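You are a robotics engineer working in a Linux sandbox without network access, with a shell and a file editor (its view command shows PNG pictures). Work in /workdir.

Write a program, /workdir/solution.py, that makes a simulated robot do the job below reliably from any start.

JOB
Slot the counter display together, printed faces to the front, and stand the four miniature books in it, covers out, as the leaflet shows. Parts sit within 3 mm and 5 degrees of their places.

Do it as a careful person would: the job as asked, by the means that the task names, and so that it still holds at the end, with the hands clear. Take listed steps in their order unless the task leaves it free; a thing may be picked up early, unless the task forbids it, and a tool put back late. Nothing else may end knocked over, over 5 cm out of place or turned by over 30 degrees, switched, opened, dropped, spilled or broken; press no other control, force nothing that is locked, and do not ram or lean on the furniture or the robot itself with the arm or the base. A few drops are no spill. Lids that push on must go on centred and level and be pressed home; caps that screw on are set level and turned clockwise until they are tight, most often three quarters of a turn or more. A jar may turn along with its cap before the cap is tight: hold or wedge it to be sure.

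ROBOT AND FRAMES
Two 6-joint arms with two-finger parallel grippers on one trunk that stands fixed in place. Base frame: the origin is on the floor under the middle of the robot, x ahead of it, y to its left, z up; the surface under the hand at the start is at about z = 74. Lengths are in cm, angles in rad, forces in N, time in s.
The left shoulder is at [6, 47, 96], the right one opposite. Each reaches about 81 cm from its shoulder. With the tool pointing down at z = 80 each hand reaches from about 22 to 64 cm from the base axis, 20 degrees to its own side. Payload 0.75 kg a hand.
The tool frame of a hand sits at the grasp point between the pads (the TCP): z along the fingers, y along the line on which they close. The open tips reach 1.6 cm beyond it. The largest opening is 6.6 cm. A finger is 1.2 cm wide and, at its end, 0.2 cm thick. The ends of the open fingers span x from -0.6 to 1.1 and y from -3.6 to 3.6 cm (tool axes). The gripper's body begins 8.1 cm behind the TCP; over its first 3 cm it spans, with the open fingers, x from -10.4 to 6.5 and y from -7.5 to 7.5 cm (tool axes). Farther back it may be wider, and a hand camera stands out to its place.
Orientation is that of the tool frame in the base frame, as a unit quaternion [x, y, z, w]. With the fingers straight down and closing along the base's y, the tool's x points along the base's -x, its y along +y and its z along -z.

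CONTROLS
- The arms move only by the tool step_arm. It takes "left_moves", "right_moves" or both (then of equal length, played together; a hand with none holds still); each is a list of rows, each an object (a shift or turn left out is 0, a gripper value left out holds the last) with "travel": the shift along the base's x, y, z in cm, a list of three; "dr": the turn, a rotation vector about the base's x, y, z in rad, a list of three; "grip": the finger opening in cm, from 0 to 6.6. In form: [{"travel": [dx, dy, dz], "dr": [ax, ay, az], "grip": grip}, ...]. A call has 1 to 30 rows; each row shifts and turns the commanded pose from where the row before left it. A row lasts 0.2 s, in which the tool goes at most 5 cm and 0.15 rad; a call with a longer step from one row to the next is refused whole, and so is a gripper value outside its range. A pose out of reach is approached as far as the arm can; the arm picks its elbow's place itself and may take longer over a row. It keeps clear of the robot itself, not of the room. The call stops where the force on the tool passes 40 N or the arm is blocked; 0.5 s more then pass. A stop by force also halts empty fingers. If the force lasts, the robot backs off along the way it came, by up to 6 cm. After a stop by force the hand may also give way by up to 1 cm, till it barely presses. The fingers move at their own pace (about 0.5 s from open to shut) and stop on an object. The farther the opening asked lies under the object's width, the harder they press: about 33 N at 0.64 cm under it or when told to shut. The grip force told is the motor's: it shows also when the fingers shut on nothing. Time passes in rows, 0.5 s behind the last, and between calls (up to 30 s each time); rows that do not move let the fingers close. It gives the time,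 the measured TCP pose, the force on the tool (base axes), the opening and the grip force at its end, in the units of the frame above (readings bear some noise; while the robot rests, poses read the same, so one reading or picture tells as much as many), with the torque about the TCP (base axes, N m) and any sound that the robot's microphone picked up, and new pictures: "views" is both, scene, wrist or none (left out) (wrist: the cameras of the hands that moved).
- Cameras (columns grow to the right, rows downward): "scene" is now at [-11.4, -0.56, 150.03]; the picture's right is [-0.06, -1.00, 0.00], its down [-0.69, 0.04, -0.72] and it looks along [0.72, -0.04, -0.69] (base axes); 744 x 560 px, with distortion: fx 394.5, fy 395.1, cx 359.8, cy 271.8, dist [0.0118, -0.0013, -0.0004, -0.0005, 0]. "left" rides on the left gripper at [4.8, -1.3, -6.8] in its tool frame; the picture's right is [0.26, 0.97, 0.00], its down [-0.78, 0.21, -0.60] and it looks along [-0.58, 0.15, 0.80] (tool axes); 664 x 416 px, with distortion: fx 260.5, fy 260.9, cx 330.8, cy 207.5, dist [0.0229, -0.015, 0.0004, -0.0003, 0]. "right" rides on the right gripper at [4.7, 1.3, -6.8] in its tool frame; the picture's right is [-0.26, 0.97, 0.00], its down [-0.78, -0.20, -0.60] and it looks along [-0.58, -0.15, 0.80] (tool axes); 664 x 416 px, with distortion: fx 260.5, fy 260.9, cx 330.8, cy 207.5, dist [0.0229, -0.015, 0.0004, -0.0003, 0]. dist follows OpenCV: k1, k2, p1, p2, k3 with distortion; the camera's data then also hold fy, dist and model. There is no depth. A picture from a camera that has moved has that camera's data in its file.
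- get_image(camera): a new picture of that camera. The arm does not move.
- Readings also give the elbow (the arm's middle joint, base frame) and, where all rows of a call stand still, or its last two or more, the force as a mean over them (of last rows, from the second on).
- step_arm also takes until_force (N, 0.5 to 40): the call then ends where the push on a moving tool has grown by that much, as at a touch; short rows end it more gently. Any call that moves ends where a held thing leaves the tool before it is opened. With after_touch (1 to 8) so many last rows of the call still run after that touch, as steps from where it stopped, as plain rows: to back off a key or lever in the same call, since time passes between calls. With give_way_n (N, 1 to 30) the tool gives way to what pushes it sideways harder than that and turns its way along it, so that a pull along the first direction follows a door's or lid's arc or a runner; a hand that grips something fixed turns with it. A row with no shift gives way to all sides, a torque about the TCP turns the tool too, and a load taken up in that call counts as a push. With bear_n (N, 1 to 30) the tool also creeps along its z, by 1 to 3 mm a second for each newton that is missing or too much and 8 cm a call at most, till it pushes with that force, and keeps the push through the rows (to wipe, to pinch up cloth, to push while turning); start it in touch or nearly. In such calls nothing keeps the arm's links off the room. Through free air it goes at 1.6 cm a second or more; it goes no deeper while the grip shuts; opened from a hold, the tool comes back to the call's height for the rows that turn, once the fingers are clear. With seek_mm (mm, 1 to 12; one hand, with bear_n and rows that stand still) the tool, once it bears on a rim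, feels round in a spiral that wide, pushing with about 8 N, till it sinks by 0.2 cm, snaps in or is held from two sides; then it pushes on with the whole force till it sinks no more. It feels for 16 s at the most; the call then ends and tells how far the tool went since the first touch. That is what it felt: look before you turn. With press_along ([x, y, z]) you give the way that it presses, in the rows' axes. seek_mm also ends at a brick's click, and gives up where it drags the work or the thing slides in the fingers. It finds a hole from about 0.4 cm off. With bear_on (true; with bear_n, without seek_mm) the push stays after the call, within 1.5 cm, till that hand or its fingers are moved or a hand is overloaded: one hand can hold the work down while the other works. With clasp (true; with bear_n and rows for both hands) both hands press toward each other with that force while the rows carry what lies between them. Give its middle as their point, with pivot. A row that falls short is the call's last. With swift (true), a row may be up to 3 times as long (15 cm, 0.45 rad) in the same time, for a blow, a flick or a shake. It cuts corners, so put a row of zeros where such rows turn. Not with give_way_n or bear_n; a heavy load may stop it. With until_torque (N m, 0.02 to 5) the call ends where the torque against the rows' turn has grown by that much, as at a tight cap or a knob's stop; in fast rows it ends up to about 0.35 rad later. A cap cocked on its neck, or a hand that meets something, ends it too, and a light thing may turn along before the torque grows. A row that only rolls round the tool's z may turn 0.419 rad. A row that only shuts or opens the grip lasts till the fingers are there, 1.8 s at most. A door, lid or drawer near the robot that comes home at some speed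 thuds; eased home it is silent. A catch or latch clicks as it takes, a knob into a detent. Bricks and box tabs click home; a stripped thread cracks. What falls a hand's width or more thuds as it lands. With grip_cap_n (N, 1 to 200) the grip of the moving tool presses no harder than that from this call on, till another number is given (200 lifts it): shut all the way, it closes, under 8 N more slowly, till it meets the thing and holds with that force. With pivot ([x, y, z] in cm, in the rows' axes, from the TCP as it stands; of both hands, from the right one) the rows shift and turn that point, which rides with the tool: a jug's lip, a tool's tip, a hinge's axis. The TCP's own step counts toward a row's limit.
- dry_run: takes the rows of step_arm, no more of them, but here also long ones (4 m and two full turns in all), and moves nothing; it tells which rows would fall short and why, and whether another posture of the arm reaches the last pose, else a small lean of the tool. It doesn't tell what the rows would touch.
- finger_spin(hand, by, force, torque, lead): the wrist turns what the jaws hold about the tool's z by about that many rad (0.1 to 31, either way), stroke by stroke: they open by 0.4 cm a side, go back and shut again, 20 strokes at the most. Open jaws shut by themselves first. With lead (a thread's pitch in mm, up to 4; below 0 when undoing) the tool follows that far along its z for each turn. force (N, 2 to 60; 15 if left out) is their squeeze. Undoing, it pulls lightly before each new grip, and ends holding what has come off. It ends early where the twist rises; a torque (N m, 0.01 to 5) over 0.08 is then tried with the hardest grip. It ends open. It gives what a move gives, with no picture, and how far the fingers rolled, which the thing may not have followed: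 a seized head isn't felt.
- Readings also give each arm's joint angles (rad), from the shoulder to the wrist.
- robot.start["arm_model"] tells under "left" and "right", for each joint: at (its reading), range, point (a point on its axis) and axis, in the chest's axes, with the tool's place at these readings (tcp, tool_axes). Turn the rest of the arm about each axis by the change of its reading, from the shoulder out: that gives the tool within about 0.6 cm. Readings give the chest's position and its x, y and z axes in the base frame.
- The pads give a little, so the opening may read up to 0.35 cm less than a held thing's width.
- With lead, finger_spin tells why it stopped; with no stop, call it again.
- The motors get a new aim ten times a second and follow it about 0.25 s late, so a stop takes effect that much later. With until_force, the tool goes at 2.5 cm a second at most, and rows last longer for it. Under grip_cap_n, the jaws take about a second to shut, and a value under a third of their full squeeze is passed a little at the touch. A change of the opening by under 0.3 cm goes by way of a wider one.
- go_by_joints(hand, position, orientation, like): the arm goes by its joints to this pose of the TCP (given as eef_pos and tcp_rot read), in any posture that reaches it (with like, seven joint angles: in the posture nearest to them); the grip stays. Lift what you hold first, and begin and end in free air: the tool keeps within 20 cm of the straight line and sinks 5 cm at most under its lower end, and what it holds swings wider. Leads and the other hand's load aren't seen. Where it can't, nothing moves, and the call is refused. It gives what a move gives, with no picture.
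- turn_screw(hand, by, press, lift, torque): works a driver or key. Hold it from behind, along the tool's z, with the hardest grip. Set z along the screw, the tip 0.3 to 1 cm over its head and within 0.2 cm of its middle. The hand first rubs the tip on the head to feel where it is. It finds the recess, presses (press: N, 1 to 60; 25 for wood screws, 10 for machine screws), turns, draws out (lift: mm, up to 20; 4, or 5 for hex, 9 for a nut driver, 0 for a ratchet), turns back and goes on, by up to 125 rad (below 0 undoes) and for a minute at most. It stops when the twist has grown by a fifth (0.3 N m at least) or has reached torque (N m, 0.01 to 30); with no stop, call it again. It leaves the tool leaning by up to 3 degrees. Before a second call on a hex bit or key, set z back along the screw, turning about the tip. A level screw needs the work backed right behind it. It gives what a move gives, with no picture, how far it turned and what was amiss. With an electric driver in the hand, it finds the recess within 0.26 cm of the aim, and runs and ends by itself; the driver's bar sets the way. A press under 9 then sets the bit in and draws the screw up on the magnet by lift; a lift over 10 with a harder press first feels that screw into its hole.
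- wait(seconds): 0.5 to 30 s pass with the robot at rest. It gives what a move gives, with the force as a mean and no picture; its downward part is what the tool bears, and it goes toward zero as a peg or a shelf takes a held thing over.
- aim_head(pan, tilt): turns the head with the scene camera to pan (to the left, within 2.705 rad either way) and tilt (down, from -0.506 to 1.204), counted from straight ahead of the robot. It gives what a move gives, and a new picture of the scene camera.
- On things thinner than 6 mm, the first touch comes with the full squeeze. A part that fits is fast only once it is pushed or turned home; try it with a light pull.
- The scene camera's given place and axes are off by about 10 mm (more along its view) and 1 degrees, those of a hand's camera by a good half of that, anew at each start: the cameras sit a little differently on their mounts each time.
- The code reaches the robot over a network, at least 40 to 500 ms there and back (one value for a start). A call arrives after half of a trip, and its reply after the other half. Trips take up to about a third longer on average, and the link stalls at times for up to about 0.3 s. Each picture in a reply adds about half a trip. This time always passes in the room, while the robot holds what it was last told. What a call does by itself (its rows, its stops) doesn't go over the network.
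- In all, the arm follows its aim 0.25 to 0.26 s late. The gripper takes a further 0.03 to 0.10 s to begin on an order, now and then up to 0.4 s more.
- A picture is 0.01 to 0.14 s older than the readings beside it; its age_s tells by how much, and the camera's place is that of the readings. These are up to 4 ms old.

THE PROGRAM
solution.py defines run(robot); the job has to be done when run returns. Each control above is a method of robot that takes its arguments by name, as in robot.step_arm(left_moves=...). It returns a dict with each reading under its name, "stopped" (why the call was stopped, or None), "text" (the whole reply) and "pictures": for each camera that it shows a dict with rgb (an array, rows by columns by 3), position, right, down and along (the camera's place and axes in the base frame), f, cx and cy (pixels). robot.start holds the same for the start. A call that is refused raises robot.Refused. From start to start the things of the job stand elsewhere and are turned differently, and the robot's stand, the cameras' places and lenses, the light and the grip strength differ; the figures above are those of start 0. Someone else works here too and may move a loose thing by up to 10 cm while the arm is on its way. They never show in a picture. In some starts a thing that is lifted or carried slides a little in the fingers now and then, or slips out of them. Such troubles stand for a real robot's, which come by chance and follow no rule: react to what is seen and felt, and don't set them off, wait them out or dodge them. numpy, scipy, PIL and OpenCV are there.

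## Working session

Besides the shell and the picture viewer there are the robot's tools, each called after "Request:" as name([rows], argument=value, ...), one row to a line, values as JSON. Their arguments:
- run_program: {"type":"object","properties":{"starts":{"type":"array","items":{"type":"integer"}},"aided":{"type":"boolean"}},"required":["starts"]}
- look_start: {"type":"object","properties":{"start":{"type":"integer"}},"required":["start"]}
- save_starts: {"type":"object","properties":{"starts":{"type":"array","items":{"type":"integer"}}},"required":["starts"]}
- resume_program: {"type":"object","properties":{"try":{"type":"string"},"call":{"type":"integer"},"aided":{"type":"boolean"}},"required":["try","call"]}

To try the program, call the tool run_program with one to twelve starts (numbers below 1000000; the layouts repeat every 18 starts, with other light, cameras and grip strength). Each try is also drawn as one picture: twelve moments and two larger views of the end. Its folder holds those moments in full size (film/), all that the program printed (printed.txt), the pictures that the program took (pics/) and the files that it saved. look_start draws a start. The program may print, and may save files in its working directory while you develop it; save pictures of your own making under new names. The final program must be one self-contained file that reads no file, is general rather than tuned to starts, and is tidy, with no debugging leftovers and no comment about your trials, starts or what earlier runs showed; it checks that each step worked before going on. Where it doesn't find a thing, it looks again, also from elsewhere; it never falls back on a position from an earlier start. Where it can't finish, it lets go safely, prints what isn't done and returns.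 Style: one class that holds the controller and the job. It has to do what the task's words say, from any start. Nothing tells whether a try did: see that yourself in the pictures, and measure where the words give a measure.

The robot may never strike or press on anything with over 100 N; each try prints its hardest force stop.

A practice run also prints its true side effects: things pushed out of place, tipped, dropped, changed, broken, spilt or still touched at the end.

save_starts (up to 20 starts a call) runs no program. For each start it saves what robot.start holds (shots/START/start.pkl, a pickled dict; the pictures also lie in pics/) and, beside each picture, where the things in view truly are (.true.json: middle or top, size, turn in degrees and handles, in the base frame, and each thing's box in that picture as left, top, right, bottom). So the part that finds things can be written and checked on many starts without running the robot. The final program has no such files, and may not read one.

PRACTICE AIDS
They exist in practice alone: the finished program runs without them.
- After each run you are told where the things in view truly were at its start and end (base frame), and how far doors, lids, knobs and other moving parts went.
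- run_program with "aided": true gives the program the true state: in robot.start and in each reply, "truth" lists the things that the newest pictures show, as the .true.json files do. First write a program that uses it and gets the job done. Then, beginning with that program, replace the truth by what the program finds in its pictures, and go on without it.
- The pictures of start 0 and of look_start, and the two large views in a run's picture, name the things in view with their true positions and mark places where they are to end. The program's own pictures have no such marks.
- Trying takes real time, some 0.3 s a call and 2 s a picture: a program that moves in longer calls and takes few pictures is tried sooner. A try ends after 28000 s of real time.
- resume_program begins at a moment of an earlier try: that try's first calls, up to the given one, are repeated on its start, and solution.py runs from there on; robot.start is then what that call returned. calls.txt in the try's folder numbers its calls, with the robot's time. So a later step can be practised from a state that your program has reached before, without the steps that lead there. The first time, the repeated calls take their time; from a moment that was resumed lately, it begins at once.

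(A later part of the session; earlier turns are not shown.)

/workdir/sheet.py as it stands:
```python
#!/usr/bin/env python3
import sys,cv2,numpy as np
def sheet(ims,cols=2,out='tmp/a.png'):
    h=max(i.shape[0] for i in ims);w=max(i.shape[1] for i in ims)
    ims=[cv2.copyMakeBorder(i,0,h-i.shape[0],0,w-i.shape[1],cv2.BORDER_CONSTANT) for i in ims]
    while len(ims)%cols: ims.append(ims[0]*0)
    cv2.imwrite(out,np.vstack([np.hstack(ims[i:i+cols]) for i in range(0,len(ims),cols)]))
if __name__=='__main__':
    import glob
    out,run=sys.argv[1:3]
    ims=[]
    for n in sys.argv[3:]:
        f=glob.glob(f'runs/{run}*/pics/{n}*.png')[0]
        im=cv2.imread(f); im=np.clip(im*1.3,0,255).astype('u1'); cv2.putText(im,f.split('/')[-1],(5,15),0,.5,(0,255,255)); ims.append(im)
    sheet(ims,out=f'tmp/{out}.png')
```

```bash
cd /workdir && cat src/j_fit* src/k_books* src/l_job* src/z_run*; cat harness.py
```

```text
    # ------------------------------------------------------------ fitting the parts in

    def seat(self, name):
        return self.pose("plinth") @ SEATS[name]

    def worker(self, name):
        return self.hands["left" if name in SIDES + BOOKS else "right"]

    def stand_by(self, hand, name, grasp):
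        """Takes the other hand to where it sees a part go into its seat."""
        seat, entry = self.seat(name), GATES[name][0]
        tools = [shift(z=rise) @ seat @ grasp @ shift(z=-back) for rise, back in ((0, 0), (entry + 2, 0), (0, APPROACH))]
        wide = min(self.shapes[name].high[0], 7.5)
        points = carry(seat, corners(np.linspace(-wide, wide, 5), [0], np.linspace(entry * 0.4, entry + 3, 3)))
        azimuth = yaw_of(self.pose("plinth")) - (90 if hand.name == "right" else 0) + (0, -25, 25)[self.setbacks % 3]
        self.watch(self.other(hand), points, azimuth, busy=self.angles_for(hand, np.array(tools))[0])

    def foot(self, hand):
        """The two ends of the held part's foot, in the tool's axes."""
        wide = min(self.shapes[hand.held].high[0], 7.5)
        return carry(inverse(self.pose(hand.name)) @ self.pose(hand.held), [(-wide, 0, 0), (wide, 0, 0)])

    def offsets(self, name):
        """How far the two ends of a part's foot are from their places, in the seat's axes."""
        wide = min(self.shapes[name].high[0], 7.5)
        ends = np.array([(-wide, 0, 0), (wide, 0, 0)])
        return carry(inverse(self.seat(name)) @ self.pose(name), ends) - ends

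    def berth(self, name, height):
        """The pose at this height over its seat in which a part is in line with those that stand there."""
        seat = self.seat(name)
        if name == "header":
            back = inverse(seat) @ self.pose("back")
            return seat @ shift(-back[0, 3]) @ back @ shift(z=15 + height)
        if name not in CROSSES + ("step",):
            return seat @ shift(z=height)
        crossing = (SEATS[name][1, 3], 0, min(height, GATES[name][0]) + 1.4)
        left, right = (carry(inverse(seat) @ self.pose(side), crossing) for side in SIDES)
        return seat @ shift(*(left + right)[:2] / 2, height) @ turn(z=np.arctan2(*(right - left)[1::-1]) / DEG)

    def over(self, hand, height):
        return self.tool_for(hand, self.berth(hand.held, height))

    def height(self, name):
        """How high over its seat the higher end of a part's foot is."""
        return self.offsets(name)[:, 2].max()

    def astray(self, hand):
        """How far the held part's foot is out of line, along and across."""
        level = self.offsets(hand.held)[:, 2].mean()
        return self.miss(hand, self.over(hand, level), self.foot(hand), self.seat(hand.held))[:2]

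    def line_up(self, hand, start, height):
        """Brings the held part into line at this height, as both hands' cameras see it."""
        name = hand.held
        slack = np.array(SLACKS[name])
        for _ in range(3):
            self.settle(hand, self.over(hand, start), self.over(hand, height), [*slack, 0.3], self.foot(hand), self.seat(name))
            self.expect(name, *HANDS)
            if np.all(self.astray(hand) < slack + 0.1) and np.ptp(self.offsets(name)[:, 2]) < 0.3:
                return

    def push(self, hand, start, end, aside=(0, 0)):
        """Lowers the held part in one stroke, and works it down where it catches on an edge."""
        name, middle = hand.held, self.foot(hand).mean(0)
        aim = shift(*self.seat(name)[:2, :2] @ aside)
        self.stroke(hand, aim @ self.over(hand, start), aim @ self.over(hand, end), middle, free=False)
        for radius in (0.25, 0.35):
            if self.height(name) > end + 0.25 and np.all(self.astray(hand) < 0.42):
                self.wiggle(hand, middle, radius, 0.2)
        self.expect(name, *HANDS)

    def thread(self, hand):
        """Takes the held part through each of the narrow places over its seat."""
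        name, ceiling = hand.held, np.inf
        for gate in GATES[name]:
            for attempt in range(9):
                start = min(gate + 0.45 + RUN_UP, max(ceiling, gate + 1.2))
                if self.height(name) < gate - 0.3:
                    break
                if attempt == 8:
                    raise RuntimeError(f"the {name} does not go in")
                if attempt or gate == GATES[name][0]:
                    self.line_up(hand, start, gate + 0.45)
                else:
                    start = self.height(name)
                self.push(hand, start, gate - 0.6)
            ceiling = gate - 0.4

    def sidle(self, hand):
        """Takes the step in between the sides, which may lean.

        It goes in askew, so that one back corner comes first and eases its side outward."""
        middle = (inverse(self.seat("step")) @ self.berth("step", 10))[0, 3]
        way = (-1 if middle > 0 else 1) * (-1) ** self.setbacks

        def tool(aside, height, yaw):
            return self.tool_for(hand, self.seat("step") @ shift(middle + way * aside, 0, height) @ turn(z=way * yaw) @ shift(y=-2))

        self.settle(hand, tool(-0.5, 14.6, 6), tool(-0.5, 13, 6), 0.22, self.foot(hand), self.seat("step"))
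        self.expect("step", *HANDS)
        for stops in ([(-0.5, 10.9, 6)], [(0.4, 10.9, 6), (0.4, 9.2, 6)], [(-middle * way, 8, 0)]):
            for stop in stops:
                self.slide(hand, tool(*stop), 0.35, free=False)
            self.expect("step", *HANDS)
            if self.height("step") > stops[-1][1] + 0.55:
                raise RuntimeError("the step does not go in")

    def entering(self, name):
        """Whether a part is over its seat and between the others."""
        offsets = self.offsets(name)
        return np.abs(offsets[:, :2]).max() < 3.5 and offsets[:, 2].min() < GATES[name][0] + 1

    def grasp_for(self, name):
        return self.choose(self.worker(name), name, self.seat(name) @ shift(z=DROPS.get(name, 0)), GATES[name][0])

    def cramped(self, hand):
        """Whether the held part has slid so far in the fingers that the hand has no room at its seat."""
        tool = self.over(hand, DROPS.get(hand.held, 0))
        return np.min(self.hand_room(hand, tool[None], OPENINGS[hand.held][1], self.boxes(self.things()))) < -0.15

    def fetch(self, name):
        """Takes a part and holds it over its seat."""
        hand = self.worker(name)
        if hand.held and name not in CARDS and self.cramped(hand):
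            self.set_aside(hand)
        if not hand.held:
            grasp = self.grasp_for(name)
            self.stand_by(hand, name, grasp.carrying)
            self.take(hand, name, grasp)
        if not self.entering(name):
            self.travel(hand, self.tool_for(hand, self.seat(name) @ shift(0, -2 * (name not in CARDS), GATES[name][0] + 2)))
        self.stand_by(hand, name, inverse(self.pose(name)) @ self.pose(hand.name))
        self.expect(name, *HANDS)
        if name not in CARDS and self.cramped(hand):
            raise RuntimeError(f"the {name} has slid in the fingers")
        return hand

    def lower(self, hand):
        """Takes the held part from its last narrow place down to its seat."""
        name = hand.held
        if name in CARDS:
            self.push(hand, self.height(name), DROPS.get(name, -0.1))
        else:
            if self.height(name) > 3:
                self.slide(hand, self.over(hand, 2), 0.6, free=False)
            self.line_up(hand, 2, 0.5)
            aside = np.zeros(2)
            for attempt in range(5):
                self.push(hand, 2, -0.1, aside)
                if np.linalg.norm(self.offsets(name).mean(0)[:2] * ((0.6, 1.3) if name == "step" else 1)) < 0.12 + 0.015 * attempt:
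                    break
                aside -= 0.6 * self.offsets(name).mean(0)[:2]
        if self.height(name) > DROPS.get(name, 0) + 0.4:
            raise RuntimeError(f"the {name} does not go home")

    def fault(self, name):
        """How far (cm) a part that has been let go is from its place; 5 degrees count as 0.3."""
        if self.frames[name].parent != "plinth":
            return np.inf
        offsets = self.offsets(name)
        if name in CARDS:
            return max(0.8 * self.height(name), abs(offsets[:, 0].mean()) * (name == "header"))
        if name == "step":
            return np.abs(offsets * [0.8, 1.2, 0.8]).max()
        return max(np.linalg.norm(offsets.mean(0)), 0.06 * abs(wrap(yaw_of(self.pose(name)) - yaw_of(self.seat(name)))))

    def seated(self, name):
        """Whether a part is in its place.  After each try, less is asked of it."""
        return self.fault(name) < min(0.145 + 0.035 * self.tries[name] + 0.05 * (name in CARDS), 0.3)

    def fit_in(self, name):
        """Puts a part in its place, and looks whether it stays there."""
        if self.tries[name] >= 5:
            raise RuntimeError(f"the {name} does not stay in its place")
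        hand = self.fetch(name)
        if name != "step":
            self.thread(hand)
        elif self.height(name) > 7:
            self.sidle(hand)
        self.lower(hand)
        self.let_go(hand, OPENINGS[name][1], "plinth")
        self.tries[name] += 1
        if name in CARDS:
            self.frames[name].pose = shift(z=-0.7 * DROPS.get(name, 0)) @ self.frames[name].pose
        else:
            self.stand_upright(name, SEATS[name][2, 3])
        self.expect(name, *HANDS)
        self.setbacks = 0

    def tick_off(self, name):
        """Counts a part as done.  One that stands in slots can do no more than lean."""
        self.done.append(name)
        if name in SIDES + CROSSES:
            self.frames[name].pose = SEATS[name] @ turn(x=rotvec(inverse(SEATS[name]) @ self.frames[name].pose)[0] / DEG)

    # ------------------------------------------------------------ the books

    def check_facing(self, name):
        """Looks at a book's narrow sides till it is plain which of them is the spine."""
        hand = self.worker(name)
        for side in (1, -1):
            if self.votes[name] < 0.5:
                pose = self.pose(name) @ turn(z=0 if self.pose(name)[1, 0] * side > 0 else 180)
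                self.watch(hand, carry(pose, corners([2.9], [0], [2, 4, 6, 8])), yaw_of(pose))
                if not self.inspect(name, hand.name, "scene"):
                    raise RuntimeError(f"the {name} is not where it was")

    def turn_book(self, names):
        """Stands one of these books so that it can be taken from the side of its cover."""
        best = Record(cost=100)
        for name in names:
            hand, first = self.worker(name), self.frames[name].pose
            ways = grasps(name, self.shapes[name], (-10, 10, 0, -25, 25))
            if self.choose(hand, name, first, 1.5, ways).cost > best.cost:
                continue
            for number, goal in enumerate(self.free_places(name, (-100, -125))[:40]):
                self.frames[name].pose = goal
                cost = self.grasp_for(name).cost + number / 10
                self.frames[name].pose = first
                if cost < best.cost:
                    grasp = self.choose(hand, name, goal, 1.5, ways)
                    if cost + grasp.cost < best.cost:
                        best = Record(cost=cost + grasp.cost, name=name, grasp=grasp, goal=goal)
        if best.cost == 100:
            raise RuntimeError("none of the books can be reached")
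        self.take(hand, best.name, best.grasp)
        self.put(hand, best.goal)
        self.expect(best.name, hand.name, "scene")

    def next_book(self, names):
        """The book that is easiest to put in, the left ones first.  Where none can be as it stands, one is turned."""
        for name in names:
            self.check_facing(name)
        for _ in range(4):
            costs = [self.grasp_for(name).cost + 0.3 * SEATS[name][0, 3] + 1.1 - 3 * bool(self.frames[name].parent) for name in names]
            if min(costs) < 90:
                return names[np.argmin(costs)]
            self.turn_book([name for name in names if self.frames[name].parent is None])
        raise RuntimeError("none of the books can be reached")

    def review(self):
        """Looks at the books once more from above their covers, and takes those off the list that have moved."""
        hand, plinth = self.hands["left"], self.pose("plinth")
        tops = np.vstack([carry(self.seat(name), corners([-2.8, 2.8], [-1.1], [8.3])) for name in BOOKS])
        self.watch(hand, tops, yaw_of(plinth) - 90 + (0, -20, 20)[self.setbacks % 3], 50, 17)
        unseen = {name for name in BOOKS if not self.inspect(name, *HANDS)}
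        self.gone = self.gone - set(BOOKS) | unseen
        if self.gone:
            raise RuntimeError(f"the {min(self.gone)} is not to be seen in its place")
        self.done = [name for name in self.done if name not in BOOKS or self.fault(name) < 0.25 or self.seated(name)]

    # ------------------------------------------------------------ the job

    def assemble(self):
        """Goes on with the leaflet's steps from where they stand."""
        for hand in self.hands.values():
            if hand.errand is not None:
                self.put(hand, hand.errand)
        if not self.done and not self.hands["left"].held:
            self.set_plinth()
        while True:
            waiting = [name for name in ORDER if name not in self.done]
            if not waiting:
                self.review()
                if len(self.done) == len(ORDER):
                    return
            elif seated := [name for name in waiting if self.seated(name)]:
                self.tick_off(seated[0])
            else:
                self.fit_in(self.hands["left"].held or self.next_book(waiting) if waiting[0] in BOOKS else waiting[0])

    def recover(self):
        """Takes the hands out of the work after a trouble, and looks how things stand."""
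        self.note(self.robot.wait(seconds=1))
        for hand in self.hands.values():
            if hand.held and not self.holding(hand, hand.held):
                self.let_go(hand, OPENINGS[hand.held][1], "plinth" if self.entering(hand.held) else None)
            elif hand.held and self.entering(hand.held):
                rise = GATES[hand.held][0] + 2 - self.offsets(hand.held)[:, 2].min()
                self.slide(hand, shift(z=rise) @ self.pose(hand.name), 0.6, free=False)
            elif self.room_along(hand, hand.angles, self.boxes(self.things()))[0] < 0.6:
                self.slide(hand, shift(z=3) @ self.pose(hand.name) @ shift(z=0 if hand.held else -2), 0.6, free=False)
        self.take_stock()

    def withdraw(self):
        """Sets down whatever is still held, and takes the hands clear."""
        for hand in self.hands.values():
            with suppress(RuntimeError, self.robot.Refused):
                if hand.held:
                    self.set_aside(hand)
                self.park(hand)

    def work(self):
        """Does the whole job, goes on after troubles, and says how it ended."""
        surveyed = False
        for _ in range(25):
            try:
                if not surveyed:
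                    self.survey()
                    surveyed, self.setbacks = True, 0
                else:
                    self.recover()
                self.assemble()
                break
            except (RuntimeError, self.robot.Refused) as trouble:
                print("Trouble:", trouble)
                self.setbacks += 1
                if self.setbacks > 6:
                    break
        self.withdraw()
        missing = [name for name in ORDER if name not in self.done or name in self.gone]
        print("Not in place: " + ", ".join(missing) if missing else "The display is assembled and the books are in it.")


def run(robot):
    Assembler(robot).work()
import sys, pickle, glob, time, copy, os, traceback
np.set_printoptions(precision=2, suppress=True, linewidth=200)
NAMES={'display plinth':'plinth','front lip':'lip','middle panel':'middle','back panel':'back','card step':'step','header sign':'header','side panel holder':'side holder','cross panel holder':'cross holder'}
REC=open('rec.pkl','wb')
def pack(r):
    r=dict(r); r['pictures']={c:dict(p,rgb=cv2.imencode('.png',p['rgb'])[1]) for c,p in (r.get('pictures') or {}).items()}
    return r
class Tap:
    def __init__(s,robot): s.r=robot; s.start=robot.start; s.Refused=robot.Refused; s.n=0; s.last=robot.start; s.truth=[]; pickle.dump(('start',{},pack(robot.start)),REC)
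    def __getattr__(s,k):
        f=getattr(s.r,k)
        def g(**kw):
            r=f(**kw); s.n+=1
            if 'left_joint angles' in r: s.last=r
            else: s.pic=r
            pickle.dump((k,kw,pack(r)),REC); REC.flush()
            if r.get('truth'): s.truth=r['truth']
            return r
        return g
LOG=open('log.txt','w'); _print=print
def log(*a):
    _print(*a,file=LOG); LOG.flush()
class Dev(Assembler):
    def __init__(s,robot):
        s.shots=0
        tap=Tap(robot)
        if robot.start['time']>0:
            ang=np.array(robot.start['left_joint angles']+robot.start['right_joint angles'])
            near=[f for f in glob.glob('/workdir/runs/*/ck_*.pkl') if abs(float(f.split('_')[-1][:-4])/robot.start['time']-1)<.05]
            f=min(near,key=lambda f:np.abs(pickle.load(open(f,'rb'))['_ang']-ang).max()); d=pickle.load(open(f,'rb'))
            print('resumed',f)
            s.__dict__.update(d); s.robot=tap; tap.n=d['_n']; s.shapes=make_shapes()
            for k,p in s.frames.items():
                if p.shape: p.shape=s.shapes[k]
            s.note(robot.start)
        else: super().__init__(tap)
    def say(s,*a): log('[%d %.0fs]'%(s.robot.n,s.robot.last['time']),*a)
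    def lite(s): return {k:frame(p.pose.copy(),p.parent,bool(p.shape)) for k,p in s.frames.items()}
    def checkpoint(s,tag):
        d={k:v for k,v in s.__dict__.items() if k not in('robot','shapes')}
        d['frames']=s.lite(); d['_n']=s.robot.n; d['_ang']=s.robot.last['left_joint angles']+s.robot.last['right_joint angles']
        pickle.dump(d,open('ck_%03d_%s_%.1f.pkl'%(s.robot.n,tag.replace(' ','-'),s.robot.last['time']),'wb'))
        s.say('== checkpoint',tag)
    def truth_of(s,name):
        c=[t for t in s.robot.truth if NAMES.get(t['name'],t['name'].split()[0])==name or (name in SIDES and t['name']=='side panel')]
        if not c: return None
        mid=s.pose(name)@shift(z=s.shapes[name].high[2]/2)
        return min(c,key=lambda t:np.linalg.norm(t['centre']-mid[:3,3]))
    def error(s,name,ref=None):
        t=s.truth_of(name)
        if not t: return '-'
        mid=s.pose(name)@shift(z=s.shapes[name].high[2]/2)
        e=mid[:3,3]-t['centre']; a=wrap(yaw_of(mid)-t['yaw']-(90 if name in SIDES+BOOKS else 0))
        return '%s %.1f'%(e,a)
    def look(s,*c):
        views=super().look(*c)
        for v in views: v.call=s.robot.n
        return views
    def refit(s,views,names,*a,**k):
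        before=s.lite(); t=time.time()
        r=super().refit(views,names,*a,**k)
        s.shots+=1
        s.say('  fit#%d'%s.shots,'+'.join(v.camera.split()[0] for v in views),' '.join('%s %d/%.2f'%(n,r.count[n],r.share[n]) for i,n in enumerate(names) if i==0 or r.count[n]>=25 and r.share[n]<.5),
              'moved',untwist(inverse(placed(before,names[0]))@s.pose(names[0]))*[1,1,1,1/DEG,1/DEG,1/DEG],'err',s.error(names[0]),'%.1fs'%(time.time()-t))
        V=[]
        for v in views:
            d={k:x for k,x in v.__dict__.items() if k not in('colours','maps','rgb','hidden')}
            d['png']=cv2.imencode('.png',v.rgb.astype('u1'))[1]; d['hid']=cv2.imencode('.png',v.hidden)[1]; V.append(d)
        pickle.dump(dict(views=V,before=before,after=s.lite(),names=names,args=(a,k),truth=s.robot.truth),open('fit_%03d.pkl'%s.shots,'wb'))
        return r
    def stock(s):
        for n in s.things(): s.say('   ',n,s.pose(n)[:3,3],round(yaw_of(s.pose(n))),'err',s.error(n),'vote %.2f'%s.votes[n] if n in s.votes else '')
    def stroke(s,hand,start,end,point=(0,0,TIP),free=True):
        super().stroke(hand,start,end,point,free)
        ax=s.seat(hand.held) if hand.held else end
        d=(carry(s.pose(hand.name),point)-carry(end,point))@ax[:3,:3]
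        s.say('   stroke' if free else '   THRUST',hand.name[0],'miss',d,'rot',(rotvec(s.pose(hand.name)[:3,:3]@end[:3,:3].T)@ax[:3,:3]/DEG).round(1))
    def set_gap(s,hand,gap):
        super().set_gap(hand,gap); s.say('  gap',hand.name,gap,'->',hand.gap)
    def take(s,hand,name,g):
        s.say('TAKE',name,'cost %.1f tilt %.0f'%(g.cost,np.arccos(-g.taking[2,2])/DEG)); super().take(hand,name,g)
    def drag(s,path):
        s.say('DRAG',s.pose('plinth')[:2,3],round(yaw_of(s.pose('plinth'))),'to',path[-1][:2,3]); super().drag(path)
    def true_offset(s,name):
        t,p=s.truth_of(name),s.truth_of('plinth')
        if not t or not p: return '-'
        P=shift(*p['centre'])@turn(z=p['yaw'])@shift(z=-1)
        c=carry(inverse(P@SEATS[name]),t['centre'])-[0,0,s.shapes[name].high[2]/2]
        return '%s yaw %.0f tilt %s'%(c,wrap(t['yaw']+(90 if name in SIDES+BOOKS else 0)-yaw_of(P@SEATS[name])),t['tilt'])
    def report(s,name,tag):
        o=inverse(s.seat(name))@s.pose(name); h=s.shapes[name].high[2]/2
        s.say(tag,name,'ends',*s.offsets(name),'lean %.1f'%(rotvec(o)/DEG)[0],'mid',carry(o,[0,0,h])-[0,0,h],'true',s.true_offset(name),'Fz',s.robot.last[s.worker(name).name+'_force'][2])
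    def line_up(s,hand,*a):
        super().line_up(hand,*a); s.report(hand.held,' LINED')
    def slide(s,hand,pose,*a,**k):
        super().slide(hand,pose,*a,**k)
        if hand.held=="step" and s.entering("step"): s.say("   slid",*s.offsets("step"),"miss",difference(s.pose(hand.name),pose)*[1,1,1,57,57,57])
    def reckon_aim(s,hand,lag):
        a=hand.aim.copy(); super().reckon_aim(hand,lag)
        if np.abs(a-hand.aim).max()>.002: s.say("   reckon",hand.name,((hand.aim-a)*1000).round())
    def wiggle(s,hand,*a):
        super().wiggle(hand,*a); s.say('   wiggle',a[1],*s.offsets(hand.held))
    def push(s,hand,start,end,*a):
        r=super().push(hand,start,end,*a); s.report(hand.held,' PUSHED to %.2f'%end); return r
    def survey(s):
        if s.robot.start['time']==0:
            super().survey(); s.stock()
    def set_plinth(s):
        super().set_plinth(); s.checkpoint('plinth')
    def recover(s):
        s.say('RECOVER'); super().recover(); s.stock()
    def check_facing(s,name):
        v=s.votes[name]; super().check_facing(name); s.say('  facing',name,'%.2f->%.2f'%(v,s.votes[name]),s.error(name))
    def put(s,hand,goal):
        s.say('PUT',hand.held,goal[:3,3],round(yaw_of(goal))); super().put(hand,goal)
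    def fit_in(s,name):
        super().fit_in(name); s.report(name,'FREE fault %.2f'%s.fault(name)); s.checkpoint(name)
    def review(s):
        super().review()
        for n in BOOKS: s.report(n,'REVIEW fault %.2f'%s.fault(n))
    def withdraw(s):
        super().withdraw(); s.look('scene')
        for n in ORDER:
            if n in s.frames and s.frames[n].parent=='plinth': s.say('END',n,'fault %.2f'%s.fault(n),'true',s.true_offset(n))
```

```bash
cd /workdir && cat lg2 sm; ls runs | tail -12; W=190 ./lg2 023_start46 | sed -n '/DRAG/,/checkpoint plinth/p' | cut -c1-190 | head -70
```

```text
#!/bin/bash
sed -n "/${2:-.}/,\$p" runs/$1*/log.txt | grep -vE '^  File|^    |^Traceback' | sed -e 's/  */ /g; s/\[ /[/g; s/ \]/]/g; s/\([ \[-]\)0\./\1./g; s/-\. /0 /g; s/ \. / 0 /g' | cut -c1-${W:-210}
#!/bin/bash
# sm RUN : summary of all starts of a run
for d in runs/$1_*; do echo "== $d"; ./lg2 $(basename $d) | grep -E "!! |FREE|END|Error|PUT" | sed -E 's/^\[([0-9]+) ([0-9]+)s\] FREE fault ([^ ]+) ([a-z ]+) ends.*/\4@\2(\3)/; s/^\[.*END ([a-z ]+) fault [^ ]+ true/\1/; s/ yaw -?0//; s/ tilt 0//; s/^\[[0-9]+ [0-9]+s\] PUT ([a-z]+).*/put-\1/' | tr -d "'" | tr '\n' ' ' | sed 's/!! /\n  /g' | cut -c1-700; echo; done
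021_start19
021_start21
021_start22
022_start22
023_start38
023_start39
023_start41
023_start44
023_start46
023_start47
023_start48
023_start49
[10 12s] DRAG [46.27 3.47] -138 to [36. -1.]
[13 43s] fit#2 right+scene plinth 245/0.54 moved [.07 .29 0 0 0 -.04] err [.01 .01 .01] .5 1.9s
[14 47s] stroke r miss [-.08 -.05 .17] rot [-.2 .2 .3]
[16 47s] fit#3 right+scene plinth 242/0.72 moved [-.06 -.12 0 0 0 .05] err [-.03 .13 .01] .5 2.0s
[17 51s] stroke r miss [-.23 -.12 .22] rot [.6 .1 .6]
[18 54s] stroke r miss [-.05 .43 -.36] rot [-.8 .3 .6]
[19 56s] stroke r miss [-.03 .07 -.11] rot [-.1 .1 .6]
[20 60s] THRUST r miss [-.07 .28 -.43] rot [-.6 0 .6]
[21 61s] gap right .0 -> .0
[23 63s] gap right 2.7 -> 2.7
[26 64s] fit#4 right+scene plinth 294/0.74 moved [-.01 -.09 0 0 0 -.03] err [-.08 .21 .01] .5 .5s
[26 64s] DRAG [46.32 3.41] -138 to [36. -1.]
[27 67s] reckon right [. 0 . 0 -3. 2.]
[29 67s] fit#5 right+scene plinth 257/0.76 moved [0 -.08 0 0 0 -.04] err [-.13 .27 .01] .5 .7s
[30 71s] stroke r miss [-.03 -.06 .06] rot [.1 -.3 -.]
[32 71s] fit#6 right+scene plinth 250/0.76 moved [-.02 -.02 0 0 0 .13] err [-.13 .3 .01] .6 .8s
[33 76s] THRUST r miss [-.04 -.01 .03] rot [-.1 0 -.]
[34 77s] gap right .0 -> 2.29
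[37 82s] gap right 2.7 -> 2.7
[40 84s] fit#7 right+scene plinth 253/0.39 moved [. 0 . 0 . .] err [-.6 .3 .] 2.0 .8s
[40 84s] fit#8 right+scene plinth 253/0.40 moved [. 0 . 0 . .] err [-.6 .3 .] 2.0 .7s
!! Trouble: the plinth is not where it was
!! at ['assemble', 'set_plinth', 'set_plinth', 'drag', 'drag', 'expect']
[40 84s] RECOVER
[45 93s] fit#9 scene+left+right cross holder 295/0.64 moved [-.05 .07 0 .01 -.01 .07] err [.11 .29 -.01] .1 2.0s
[45 93s] cross holder [51.21 -23.71 73.99] -83 err [.11 .29 -.01] .1 
[45 93s] lip [38.3 -25.4 74.8] -83 err [.08 .1 -.] -.1 
[45 93s] header [51.75 -23.7 74.79] -83 err [.09 .19 -.01] .1 
[45 93s] middle [57.98 -22.94 74.78] -83 err [.1 .25 -.02] -.4 
[45 93s] back [63.85 -22.29 74.82] -84 err [-.05 .19 .01] -.5 
[45 93s] side holder [51.08 28.7 73.99] -83 err [-.32 .4 -.01] 1.2 
[45 93s] left side [57.35 26.04 74.83] 6 err [-.38 .37 .02] .3 
[45 93s] right side [56.55 32.92 74.79] 7 err [-.4 .39 -.03] 1.1 
[45 93s] plinth [36.53 -1.2 74.01] -136 err [-.07 .1 .01] .8 vote 2.06
[45 93s] step [45.26 -29.75 74.79] 99 err [.16 .15 -.01] -179.8 
[45 93s] red [47.14 23.45 74.8] -83 err [-.36 .34 .] 1.2 vote 1.87
[45 93s] green [41.09 33.69 74.79] 162 err [-.41 .29 -.01] -.1 vote .16
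[45 93s] yellow [46.95 34.62 74.8] -71 err [-.35 .31 -.] .2 vote .02
[45 93s] blue [40.69 22.64 74.8] -82 err [-.32 .24 .] 1.6 vote .29
[45 93s] == checkpoint plinth
```

```bash
cd /workdir && cat rp.py; python3 rp.py 023_start46 7n | tail -5
```

```text
"""offline tools: replay of recorded replies, and viewing of saved fits"""
import glob,os,sys,pickle,json,time
os.makedirs('/workdir/tmp/rp',exist_ok=True); sys.path.insert(0,'/workdir'); os.chdir('/workdir/tmp/rp')
exec(''.join(open(f).read() for f in sorted(glob.glob('/workdir/src/[a-y]_*.py')))+'\n'+open('/workdir/harness.py').read())
from sheet import sheet as _sheet
SH=make_shapes()
def sheet(ims,cols=2): _sheet(ims,cols,'/workdir/tmp/a.png')
def rundir(run): return glob.glob('/workdir/runs/%s'%(run if 'start' in run else run+'_*'))[0]
def records(run):
    f=open(rundir(run)+'/rec.pkl','rb');out=[]
    while True:
        try: k,kw,r=pickle.load(f)
        except EOFError: return out
        out.append((k,kw,r))
def unpack(r):
    return dict(r,pictures={c:dict(p,rgb=cv2.imdecode(p['rgb'],1)) for c,p in r['pictures'].items()})
class Replay:
    Refused=type('Refused',(Exception,),{})
    def __init__(s,run): s.rec=records(run); s.start=unpack(s.rec[0][2]); s.i=0
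    def __getattr__(s,k):
        def g(**kw):
            s.i+=1
            if s.i>=len(s.rec) or s.rec[s.i][0]!=k: raise EOFError('replay ends at %d %s'%(s.i,k))
            return unpack(s.rec[s.i][2])
        return g
def full(fr): return {k:frame(p.pose.copy(),p.parent,SH[k] if p.shape else None) for k,p in fr.items()}
def load_fit(run,n):
    d=pickle.load(open((rundir(run) if run else '.')+'/fit_%03d.pkl'%n,'rb'));V=[]
    for v in d['views']:
        w=develop(dict(rgb=cv2.imdecode(v['png'],1),f=1,cx=0,cy=0)); w.__dict__.update(v); w.hidden=cv2.imdecode(v['hid'],0); V.append(w)
    return Record(views=V,before=full(d['before']),after=full(d['after']),names=d['names'],truth=d['truth'],args=d['args'])
def overlay(view,frames,zoom=1.5,box=None,wanted=None,dots=True):
    im=np.clip(view.rgb[...,::-1]*1.3,0,255).astype('u1')
    im[view.hidden>0]=im[view.hidden>0]*0.7+np.array([50,0,0])
    s=measure(frames,view,wanted or [n for n in frames if frames[n].shape],{},np.zeros((0,0)),5)
    if box=='auto' and s:
        px=project(view,s.edges.points); box=(*np.maximum(px.min(0)-15,0).astype(int),*np.minimum(px.max(0)+15,view.size).astype(int))
    x0,y0,x1,y1=box if box not in(None,'auto') else (0,0,*view.size)
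    if zoom>20: zoom=zoom/max(x1-x0,1.3*(y1-y0))
    im=cv2.resize(im[y0:y1,x0:x1],None,fx=zoom,fy=zoom,interpolation=cv2.INTER_CUBIC)
    if s and dots:
        px=(project(view,s.edges.points)-[x0,y0]+.5)*zoom-.5
        f=(s.worth*(np.abs(s.places)<1.3)).max(1)
        for p,w in zip(px,f):
            cv2.circle(im,tuple(np.round(p*16).astype(int)),14,(0,255,0) if w>.3 else (0,255,255) if w>.1 else (0,0,255),-1,shift=4,lineType=cv2.LINE_AA)
    return im
if __name__=='__main__':
    run=sys.argv[1]; ims=[]
    for a in sys.argv[2:]:
        f=load_fit(run,int(a.strip('bnz')))
        ims+=[overlay(v,f.before if 'b' in a else f.after,750,'auto',f.names[:1] if 'z' in a else None,'n' not in a) for v in f.views]
    sheet(ims,min(2,len(ims)))
```

```bash
cd /workdir && W=175 ./lg2 023_start49 'TAKE header' | sed -n '1,/checkpoint header/p' | grep -vE 'err \[.*(fit|xx)' | head -120
```

```text
[283 632s] TAKE header cost 1.0 tilt 30
[285 646s] reckon right [-2. 0 . 4. 6. -7.]
[287 646s] fit#63 right+scene header 213/0.68 moved [.06 -.18 .01 -2.42 .02 .01] err [.26 -.1 .05] .7 .8s
[288 650s] stroke r miss [.09 .3 .05] rot [-.1 -.3 -.1]
[290 650s] fit#64 right+scene header 209/0.51 moved [-.1 .01 .01 .51 0 -.07] err [.24 0 .05] .6 1.1s
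[291 654s] stroke r miss [.22 -.22 -.] rot [0 .1 .]
[292 657s] stroke r miss [-.23 -.3 .13] rot [.2 .1 .4]
[293 660s] stroke r miss [-.11 -.14 -.01] rot [.2 .1 -.1]
[294 664s] THRUST r miss [-.03 -.09 .01] rot [-.4 .2 .2]
[295 665s] gap right .0 -> .19
[299 685s] reckon right [. 0 . -3. 1. 3.]
[300 690s] reckon left [1. 0 -4. -19. 0 20.]
[302 690s] fit#65 left+right header 196/0.60 moved [.11 .12 -.06 .8 -.91 -.47] err [.26 -.01 -.04] -.4 1.5s
[303 694s] stroke r miss [-.11 -.03 .17] rot [-.1 .3 -.2]
[305 694s] fit#66 left+right header 197/0.53 moved [-.04 -.03 0 -.58 .26 .22] err [.24 0 .03] .1 1.2s
[305 694s] LINED header ends [-.14 -.05 2.69] [-.14 -.05 2.55] lean -.6 mid [-.11 -.01 2.62] true [-.15 -.12 2.6] yaw 0 tilt 2 Fz 1.2
[306 699s] THRUST r miss [-.05 -.21 .64] rot [-.4 1. .1]
[307 703s] wiggle .25 [-.09 -.11 2.08] [-.09 -.05 1.73]
[308 706s] wiggle .35 [-.03 -.28 2.19] [-.03 -.22 1.81]
[310 706s] fit#67 left+right header 190/0.53 moved [.21 .05 -.07 .23 -1.71 .12] err [.23 .02 -.07] .5 1.2s
[310 706s] PUSHED to 1.40 header ends [.17 -.22 1.89] [.17 -.12 1.96] lean -.2 mid [.15 -.16 1.92] true [.06 -.19 2.] yaw 0 tilt 1 Fz 2.9
[311 711s] stroke r miss [.16 -.26 -.16] rot [-.2 -.2 .4]
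[312 713s] stroke r miss [-.14 .1 .35] rot [-.2 .4 -.6]
[313 716s] stroke r miss [.06 -.13 .07] rot [.2 .1 .2]
[314 718s] stroke r miss [.01 -.08 -.11] rot [.2 .2 -.]
[316 718s] fit#68 left+right header 190/0.56 moved [.04 -.09 .1 -.45 -.19 .05] err [.27 .03 -.06] .1 1.1s
[317 723s] stroke r miss [-.06 -.01 .18] rot [-.3 .3 -.3]
[319 723s] fit#69 left+right header 186/0.55 moved [-.04 .23 -.08 1.99 -.02 -.28] err [.38 .03 -.06] -.5 1.0s
[320 727s] stroke r miss [.07 .06 -.18] rot [-.1 -.3 -.1]
[321 729s] stroke r miss [-.06 -.23 .17] rot [-.2 0 -.]
[322 732s] stroke r miss [-.04 -.08 .2] rot [-.2 -.1 -.2]
[323 734s] stroke r miss [.17 -.02 -.42] rot [-.1 -.5 -.3]
[325 734s] fit#70 left+right header 190/0.55 moved [-.01 -.16 .15 -1.62 .32 .21] err [.22 -.01 -.01] .2 2.5s
[325 734s] LINED header ends [.14 -.22 2.16] [.14 -.2 2.21] lean -1.7 mid [.12 -.09 2.18] true [-.01 -.12 2.2] yaw 0 tilt 2 Fz .8
[326 740s] THRUST r miss [-.08 -.25 .64] rot [-.1 .9 .2]
[327 743s] wiggle .25 [-.21 -.13 2.25] [-.22 -.14 1.84]
[328 747s] wiggle .35 [-.05 .03 2.23] [-.06 .03 1.86]
[330 747s] fit#71 left+right header 193/0.54 moved [.23 -.01 -.09 .62 -2. .12] err [.27 .03 -.05] .2 1.3s
[330 747s] PUSHED to 1.40 header ends [.18 -.17 1.88] [.17 -.16 2.02] lean .6 mid [.14 -.2 1.95] true [.06 -.05 2.] yaw 0 tilt 1 Fz 3.3
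[331 751s] stroke r miss [-.03 -.08 .17] rot [-.2 .1 -.]
[332 753s] stroke r miss [-.07 -.09 .17] rot [-.3 .3 -.]
[333 756s] stroke r miss [.06 -.13 .1] rot [-.3 -.1 .2]
[334 758s] stroke r miss [.18 .15 -.47] rot [.2 -.2 .2]
[336 758s] fit#72 left+right header 185/0.60 moved [-.01 .12 .02 .82 -.09 -.24] err [.37 .03 .] .1 1.1s
[337 763s] stroke r miss [-.08 -.06 .41] rot [0 .3 -.1]
[338 765s] stroke r miss [-.01 -.1 .07] rot [-.1 .2 .]
[339 768s] stroke r miss [.16 -.07 -.24] rot [-.1 -.1 -.]
[340 770s] stroke r miss [.02 -.05 .17] rot [0 .2 -.1]
[342 770s] fit#73 left+right header 190/0.54 moved [0 -.08 -.03 -.75 -.03 .06] err [.31 -.04 -.] .2 1.1s
[342 770s] LINED header ends [.01 -.17 2.62] [.01 -.17 2.57] lean -.6 mid [.02 -.13 2.59] true [-.09 -.19 2.6] yaw 0 tilt 2 Fz .2
[343 776s] THRUST r miss [-.11 -.05 .54] rot [-.1 .8 .1]
[344 779s] wiggle .25 [-.26 .08 2.19] [-.27 .06 1.77]
[345 782s] wiggle .35 [-.13 0 2.13] [-.14 .02 1.72]
[347 782s] fit#74 left+right header 190/0.56 moved [.3 -.01 .06 -.2 -1.98 .15] err [.23 -.02 -.02] .4 .9s
[347 782s] PUSHED to 1.40 header ends [.13 -.15 1.92] [.13 -.08 2.03] lean -.2 mid [.1 -.1 1.97] true [-.01 .02 2.] yaw 0 tilt 1 Fz 2.8
[348 786s] stroke r miss [-.09 -.08 .04] rot [-.2 -.1 .1]
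[349 789s] stroke r miss [-.04 -.05 -.] rot [. -.1 -.3]
[350 792s] stroke r miss [-.01 -.04 .12] rot [0 -.2 -.3]
[351 794s] stroke r miss [.01 -.05 -.13] rot [.1 -.1 -.1]
[353 794s] fit#75 left+right header 185/0.58 moved [-.01 .18 -.06 1.64 -.02 -.16] err [.3 -.03 -.04] -.1 1.9s
[354 799s] stroke r miss [.01 .03 -.16] rot [0 -.3 .]
[356 799s] fit#76 left+right header 188/0.62 moved [.05 -.15 .06 -1.48 .12 .17] err [.3 -.09 -.04] .4 1.4s
[356 799s] LINED header ends [.03 -.23 2.33] [.03 -.15 2.38] lean -1.3 mid [.01 -.1 2.36] true [-.09 -.19 2.4] yaw 0 tilt 3 Fz .9
[357 804s] THRUST r miss [-.27 -.16 .56] rot [-.4 1.1 -.1]
[358 808s] wiggle .25 [-.19 -.21 2.14] [-.19 -.17 1.76]
[359 811s] wiggle .35 [-.26 -.1 2.19] [-.27 -.07 1.74]
[361 811s] fit#77 left+right header 191/0.59 moved [.24 -.07 .03 -.38 -2.16 .1] err [.22 -.03 -.] .3 1.1s
[361 811s] PUSHED to 1.40 header ends [-.01 -.29 1.94] [-.01 -.23 2.05] lean -.5 mid [-.04 -.22 1.99] true [-.15 -.12 2.] yaw 0 tilt 1 Fz 4.5
[362 816s] stroke r miss [.14 -.14 -.16] rot [-.3 .1 -.]
[363 818s] stroke r miss [-.01 -.18 .3] rot [-.5 .3 -.1]
[364 821s] stroke r miss [-.04 -.06 .16] rot [-.6 .3 .1]
[365 823s] stroke r miss [.06 -.29 .21] rot [0 .2 .2]
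[367 823s] fit#78 left+right header 188/0.52 moved [-.01 .01 0 -.38 0 -.04] err [.22 .01 .06] .2 1.6s
[367 823s] LINED header ends [.04 -.2 2.69] [.04 -.16 2.62] lean -.4 mid [.06 -.15 2.66] true [-.01 -.12 2.6] yaw 0 tilt 1 Fz 1.0
[368 829s] THRUST r miss [-.18 -.29 .57] rot [-.2 .9 .3]
[369 832s] wiggle .25 [-.39 -.29 2.24] [-.4 -.19 1.84]
[370 835s] wiggle .35 [-.32 -.22 2.14] [-.32 -.15 1.76]
[372 835s] fit#79 left+right header 189/0.59 moved [.21 -.02 .02 .25 -1.67 .09] err [.29 0 -.04] .4 .9s
[372 835s] PUSHED to 1.40 header ends [-.07 -.28 1.93] [-.07 -.19 1.99] lean .4 mid [-.09 -.26 1.96] true [-.16 -.26 2.] yaw 0 tilt 0 Fz 8.3
[373 840s] stroke r miss [.04 -.04 -.11] rot [-.4 -.3 -.]
[375 840s] fit#80 left+right header 179/0.65 moved [.02 .22 -.13 1.82 -.06 -.03] err [.3 -.09 -.08] .1 2.3s
[376 844s] stroke r miss [.03 -.13 -.2] rot [.1 -.3 -.3]
[377 847s] stroke r miss [-.08 -.03 .19] rot [.2 -.3 .1]
[379 847s] fit#81 left+right header 186/0.58 moved [.01 -.09 .04 -.71 -.02 .01] err [.25 -.05 -.02] .4 1.3s
[379 847s] LINED header ends [-.07 -.24 2.64] [-.07 -.17 2.71] lean -.3 mid [-.09 -.18 2.68] true [-.23 -.18 2.7] yaw 0 tilt 2 Fz .8
[380 852s] THRUST r miss [-.24 -.25 .56] rot [.2 .8 .1]
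[381 856s] wiggle .25 [-.41 -.42 2.1] [-.41 -.28 1.71]
[383 856s] fit#82 left+right header 201/0.59 moved [.21 .04 .03 -.1 -1.64 -.23] err [.32 -.07 -.06] .4 3.1s
[383 856s] PUSHED to 1.40 header ends [-.19 -.31 1.91] [-.19 -.24 1.95] lean .3 mid [-.2 -.3 1.93] true [-.31 -.39 2.] yaw 0 tilt 1 Fz 9.6
[384 860s] stroke r miss [0 -.15 -.01] rot [.3 0 .3]
[385 863s] stroke r miss [.02 -.15 -.13] rot [-.1 0 -.1]
[386 866s] stroke r miss [-.01 -.15 -.05] rot [. -.1 .1]
[387 868s] stroke r miss [.01 .02 -.15] rot [0 .2 -.3]
[389 868s] fit#83 left+right header 190/0.51 moved [0 .14 .05 1.1 -.13 .1] err [.26 0 -.05] .0 1.6s
[390 873s] stroke r miss [.05 -.09 -.02] rot [0 -.1 -.2]
[391 875s] stroke r miss [.13 -.21 -.05] rot [.2 -.1 .1]
[392 878s] stroke r miss [-.07 -.04 .08] rot [.3 .2 .]
[394 878s] fit#84 left+right header 179/0.64 moved [0 -.26 .03 -2. .03 .27] err [.32 .04 -.04] .5 1.1s
[395 882s] stroke r miss [-.06 -.11 -.11] rot [-.3 .3 .]
[396 885s] stroke r miss [-.02 -.02 -.02] rot [-.2 -.1 -.2]
[398 885s] fit#85 left+right header 177/0.60 moved [.01 .2 -.01 1.63 .1 -.05] err [.31 -.09 -.09] -.1 1.6s
[398 885s] LINED header ends [-.02 .13 2.42] [-.02 .07 2.41] lean 1.7 mid [-.02 -.02 2.41] true [-.15 -.12 2.5] yaw 0 tilt 1 Fz 1.9
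[399 890s] THRUST r miss [-.26 -.03 .6] rot [-.3 .9 .]
[400 894s] wiggle .25 [-.44 -.1 2.18] [-.44 -.06 1.8]
[402 894s] fit#86 left+right header 203/0.58 moved [.21 -.19 -.03 -1.56 -1.64 -.02] err [.26 -.04 -.04] .3 1.5s
[402 894s] PUSHED to 1.40 header ends [-.21 -.29 1.93] [-.21 -.24 1.98] lean -1.5 mid [-.22 -.16 1.95] true [-.37 -.18 2.] yaw 0 tilt 2 Fz 7.9
[403 898s] stroke r miss [.02 -.01 .16] rot [.1 0 .3]
[405 898s] fit#87 left+right header 196/0.54 moved [.02 .15 -.08 1.48 -.16 -.02] err [.36 .02 -.08] .4 1.6s
[405 898s] LINED header ends [.05 0 2.5] [.05 .07 2.54] lean 1.8 mid [.04 -.09 2.52] true [-.01 -.12 2.6] yaw 0 tilt 1 Fz 1.7
[406 904s] THRUST r miss [-.3 -.06 .37] rot [-.2 .8 -.3]
[407 907s] wiggle .25 [-.44 -.04 2.12] [-.45 -.09 1.78]
[409 907s] fit#88 left+right header 188/0.61 moved [.18 -.05 -.03 -.69 -1.25 .14] err [.27 .02 -.08] .2 1.5s
[409 907s] PUSHED to 1.40 header ends [-.27 -.1 1.92] [-.27 -.1 1.9] lean -.5 mid [-.27 -.06 1.91] true [-.36 -.04 2.] yaw 0 tilt 2 Fz 6.4
!! Trouble: the header does not go in
!! at ['assemble', 'fit_in', 'fit_in', 'thread']
[409 907s] RECOVER
[412 917s] reckon left [. 0 -3. 0 5. .]
[415 917s] fit#89 scene+left+right cross holder 317/0.58 moved [-.07 -.11 0 .01 0 -.33] err [.12 .06 -.] .3 2.2s
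[415 917s] cross holder [46.72 -20.24 74.] -91 err [.12 .06 -.] .3 
[415 917s] lip [33.22 8.26 76.01] -133 err [.09 .08 .01] .0 
```

View /workdir/tmp/a.png

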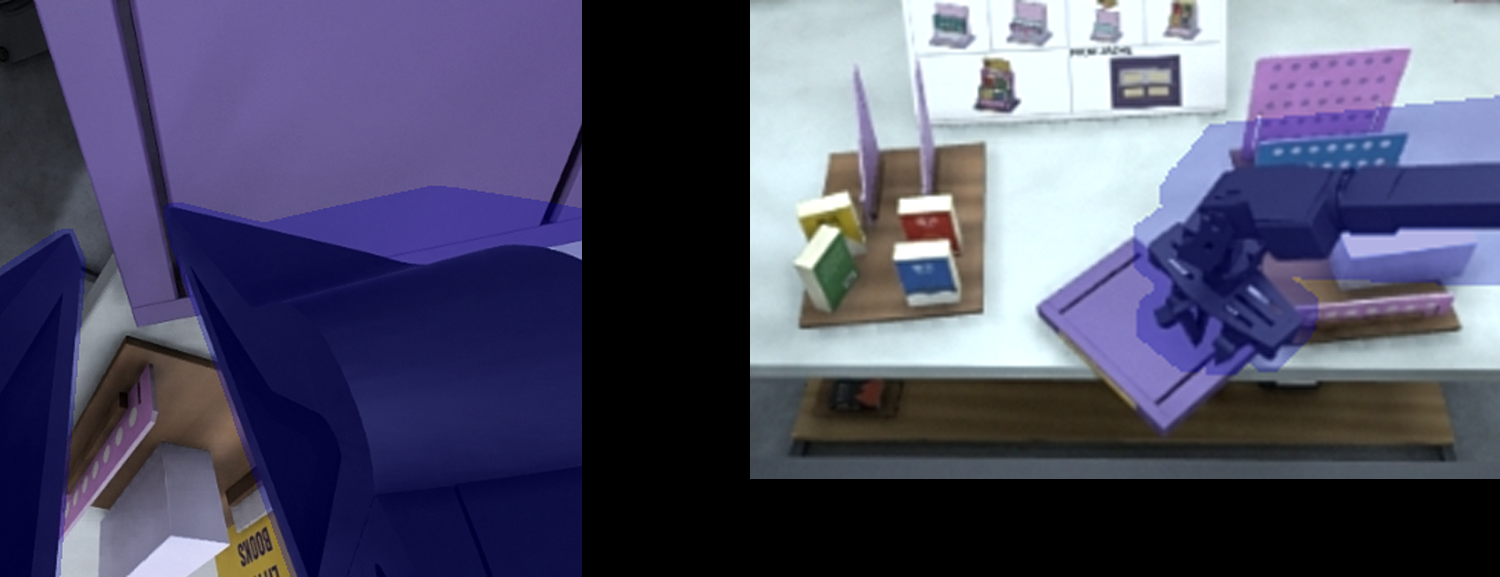

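```bash
cd /workdir && W=175 ./lg2 023_start49 '^\[415 917s\] blue' | sed -n '1,/checkpoint header/p' | head -40; grep -n "back" runs/023_start49/log.txt | grep -E "FREE|END| back \[" | cut -c1-200
```

```text
8:[10 12s]     back [ 59.39 -20.47  74.82] -91 err [-0.08  0.03  0.02] 0.2 
172:[207 455s] FREE fault 0.02 back ends [ 0.05  0.01 -0.01] [0.05 0.02 0.03] lean 0.2 mid [ 0.03 -0.01  0.01] true [-0.01  0.02  0.  ] yaw 0 tilt 0 Fz -1.1
357:[415 917s]     back [39.35  2.55 75.99] -133 err [ 0.12  0.08 -0.01] 0.1 
565:[633 1323s] END back fault 0.02 true [-0.01 -0.12  0.  ] yaw 0 tilt 0
```

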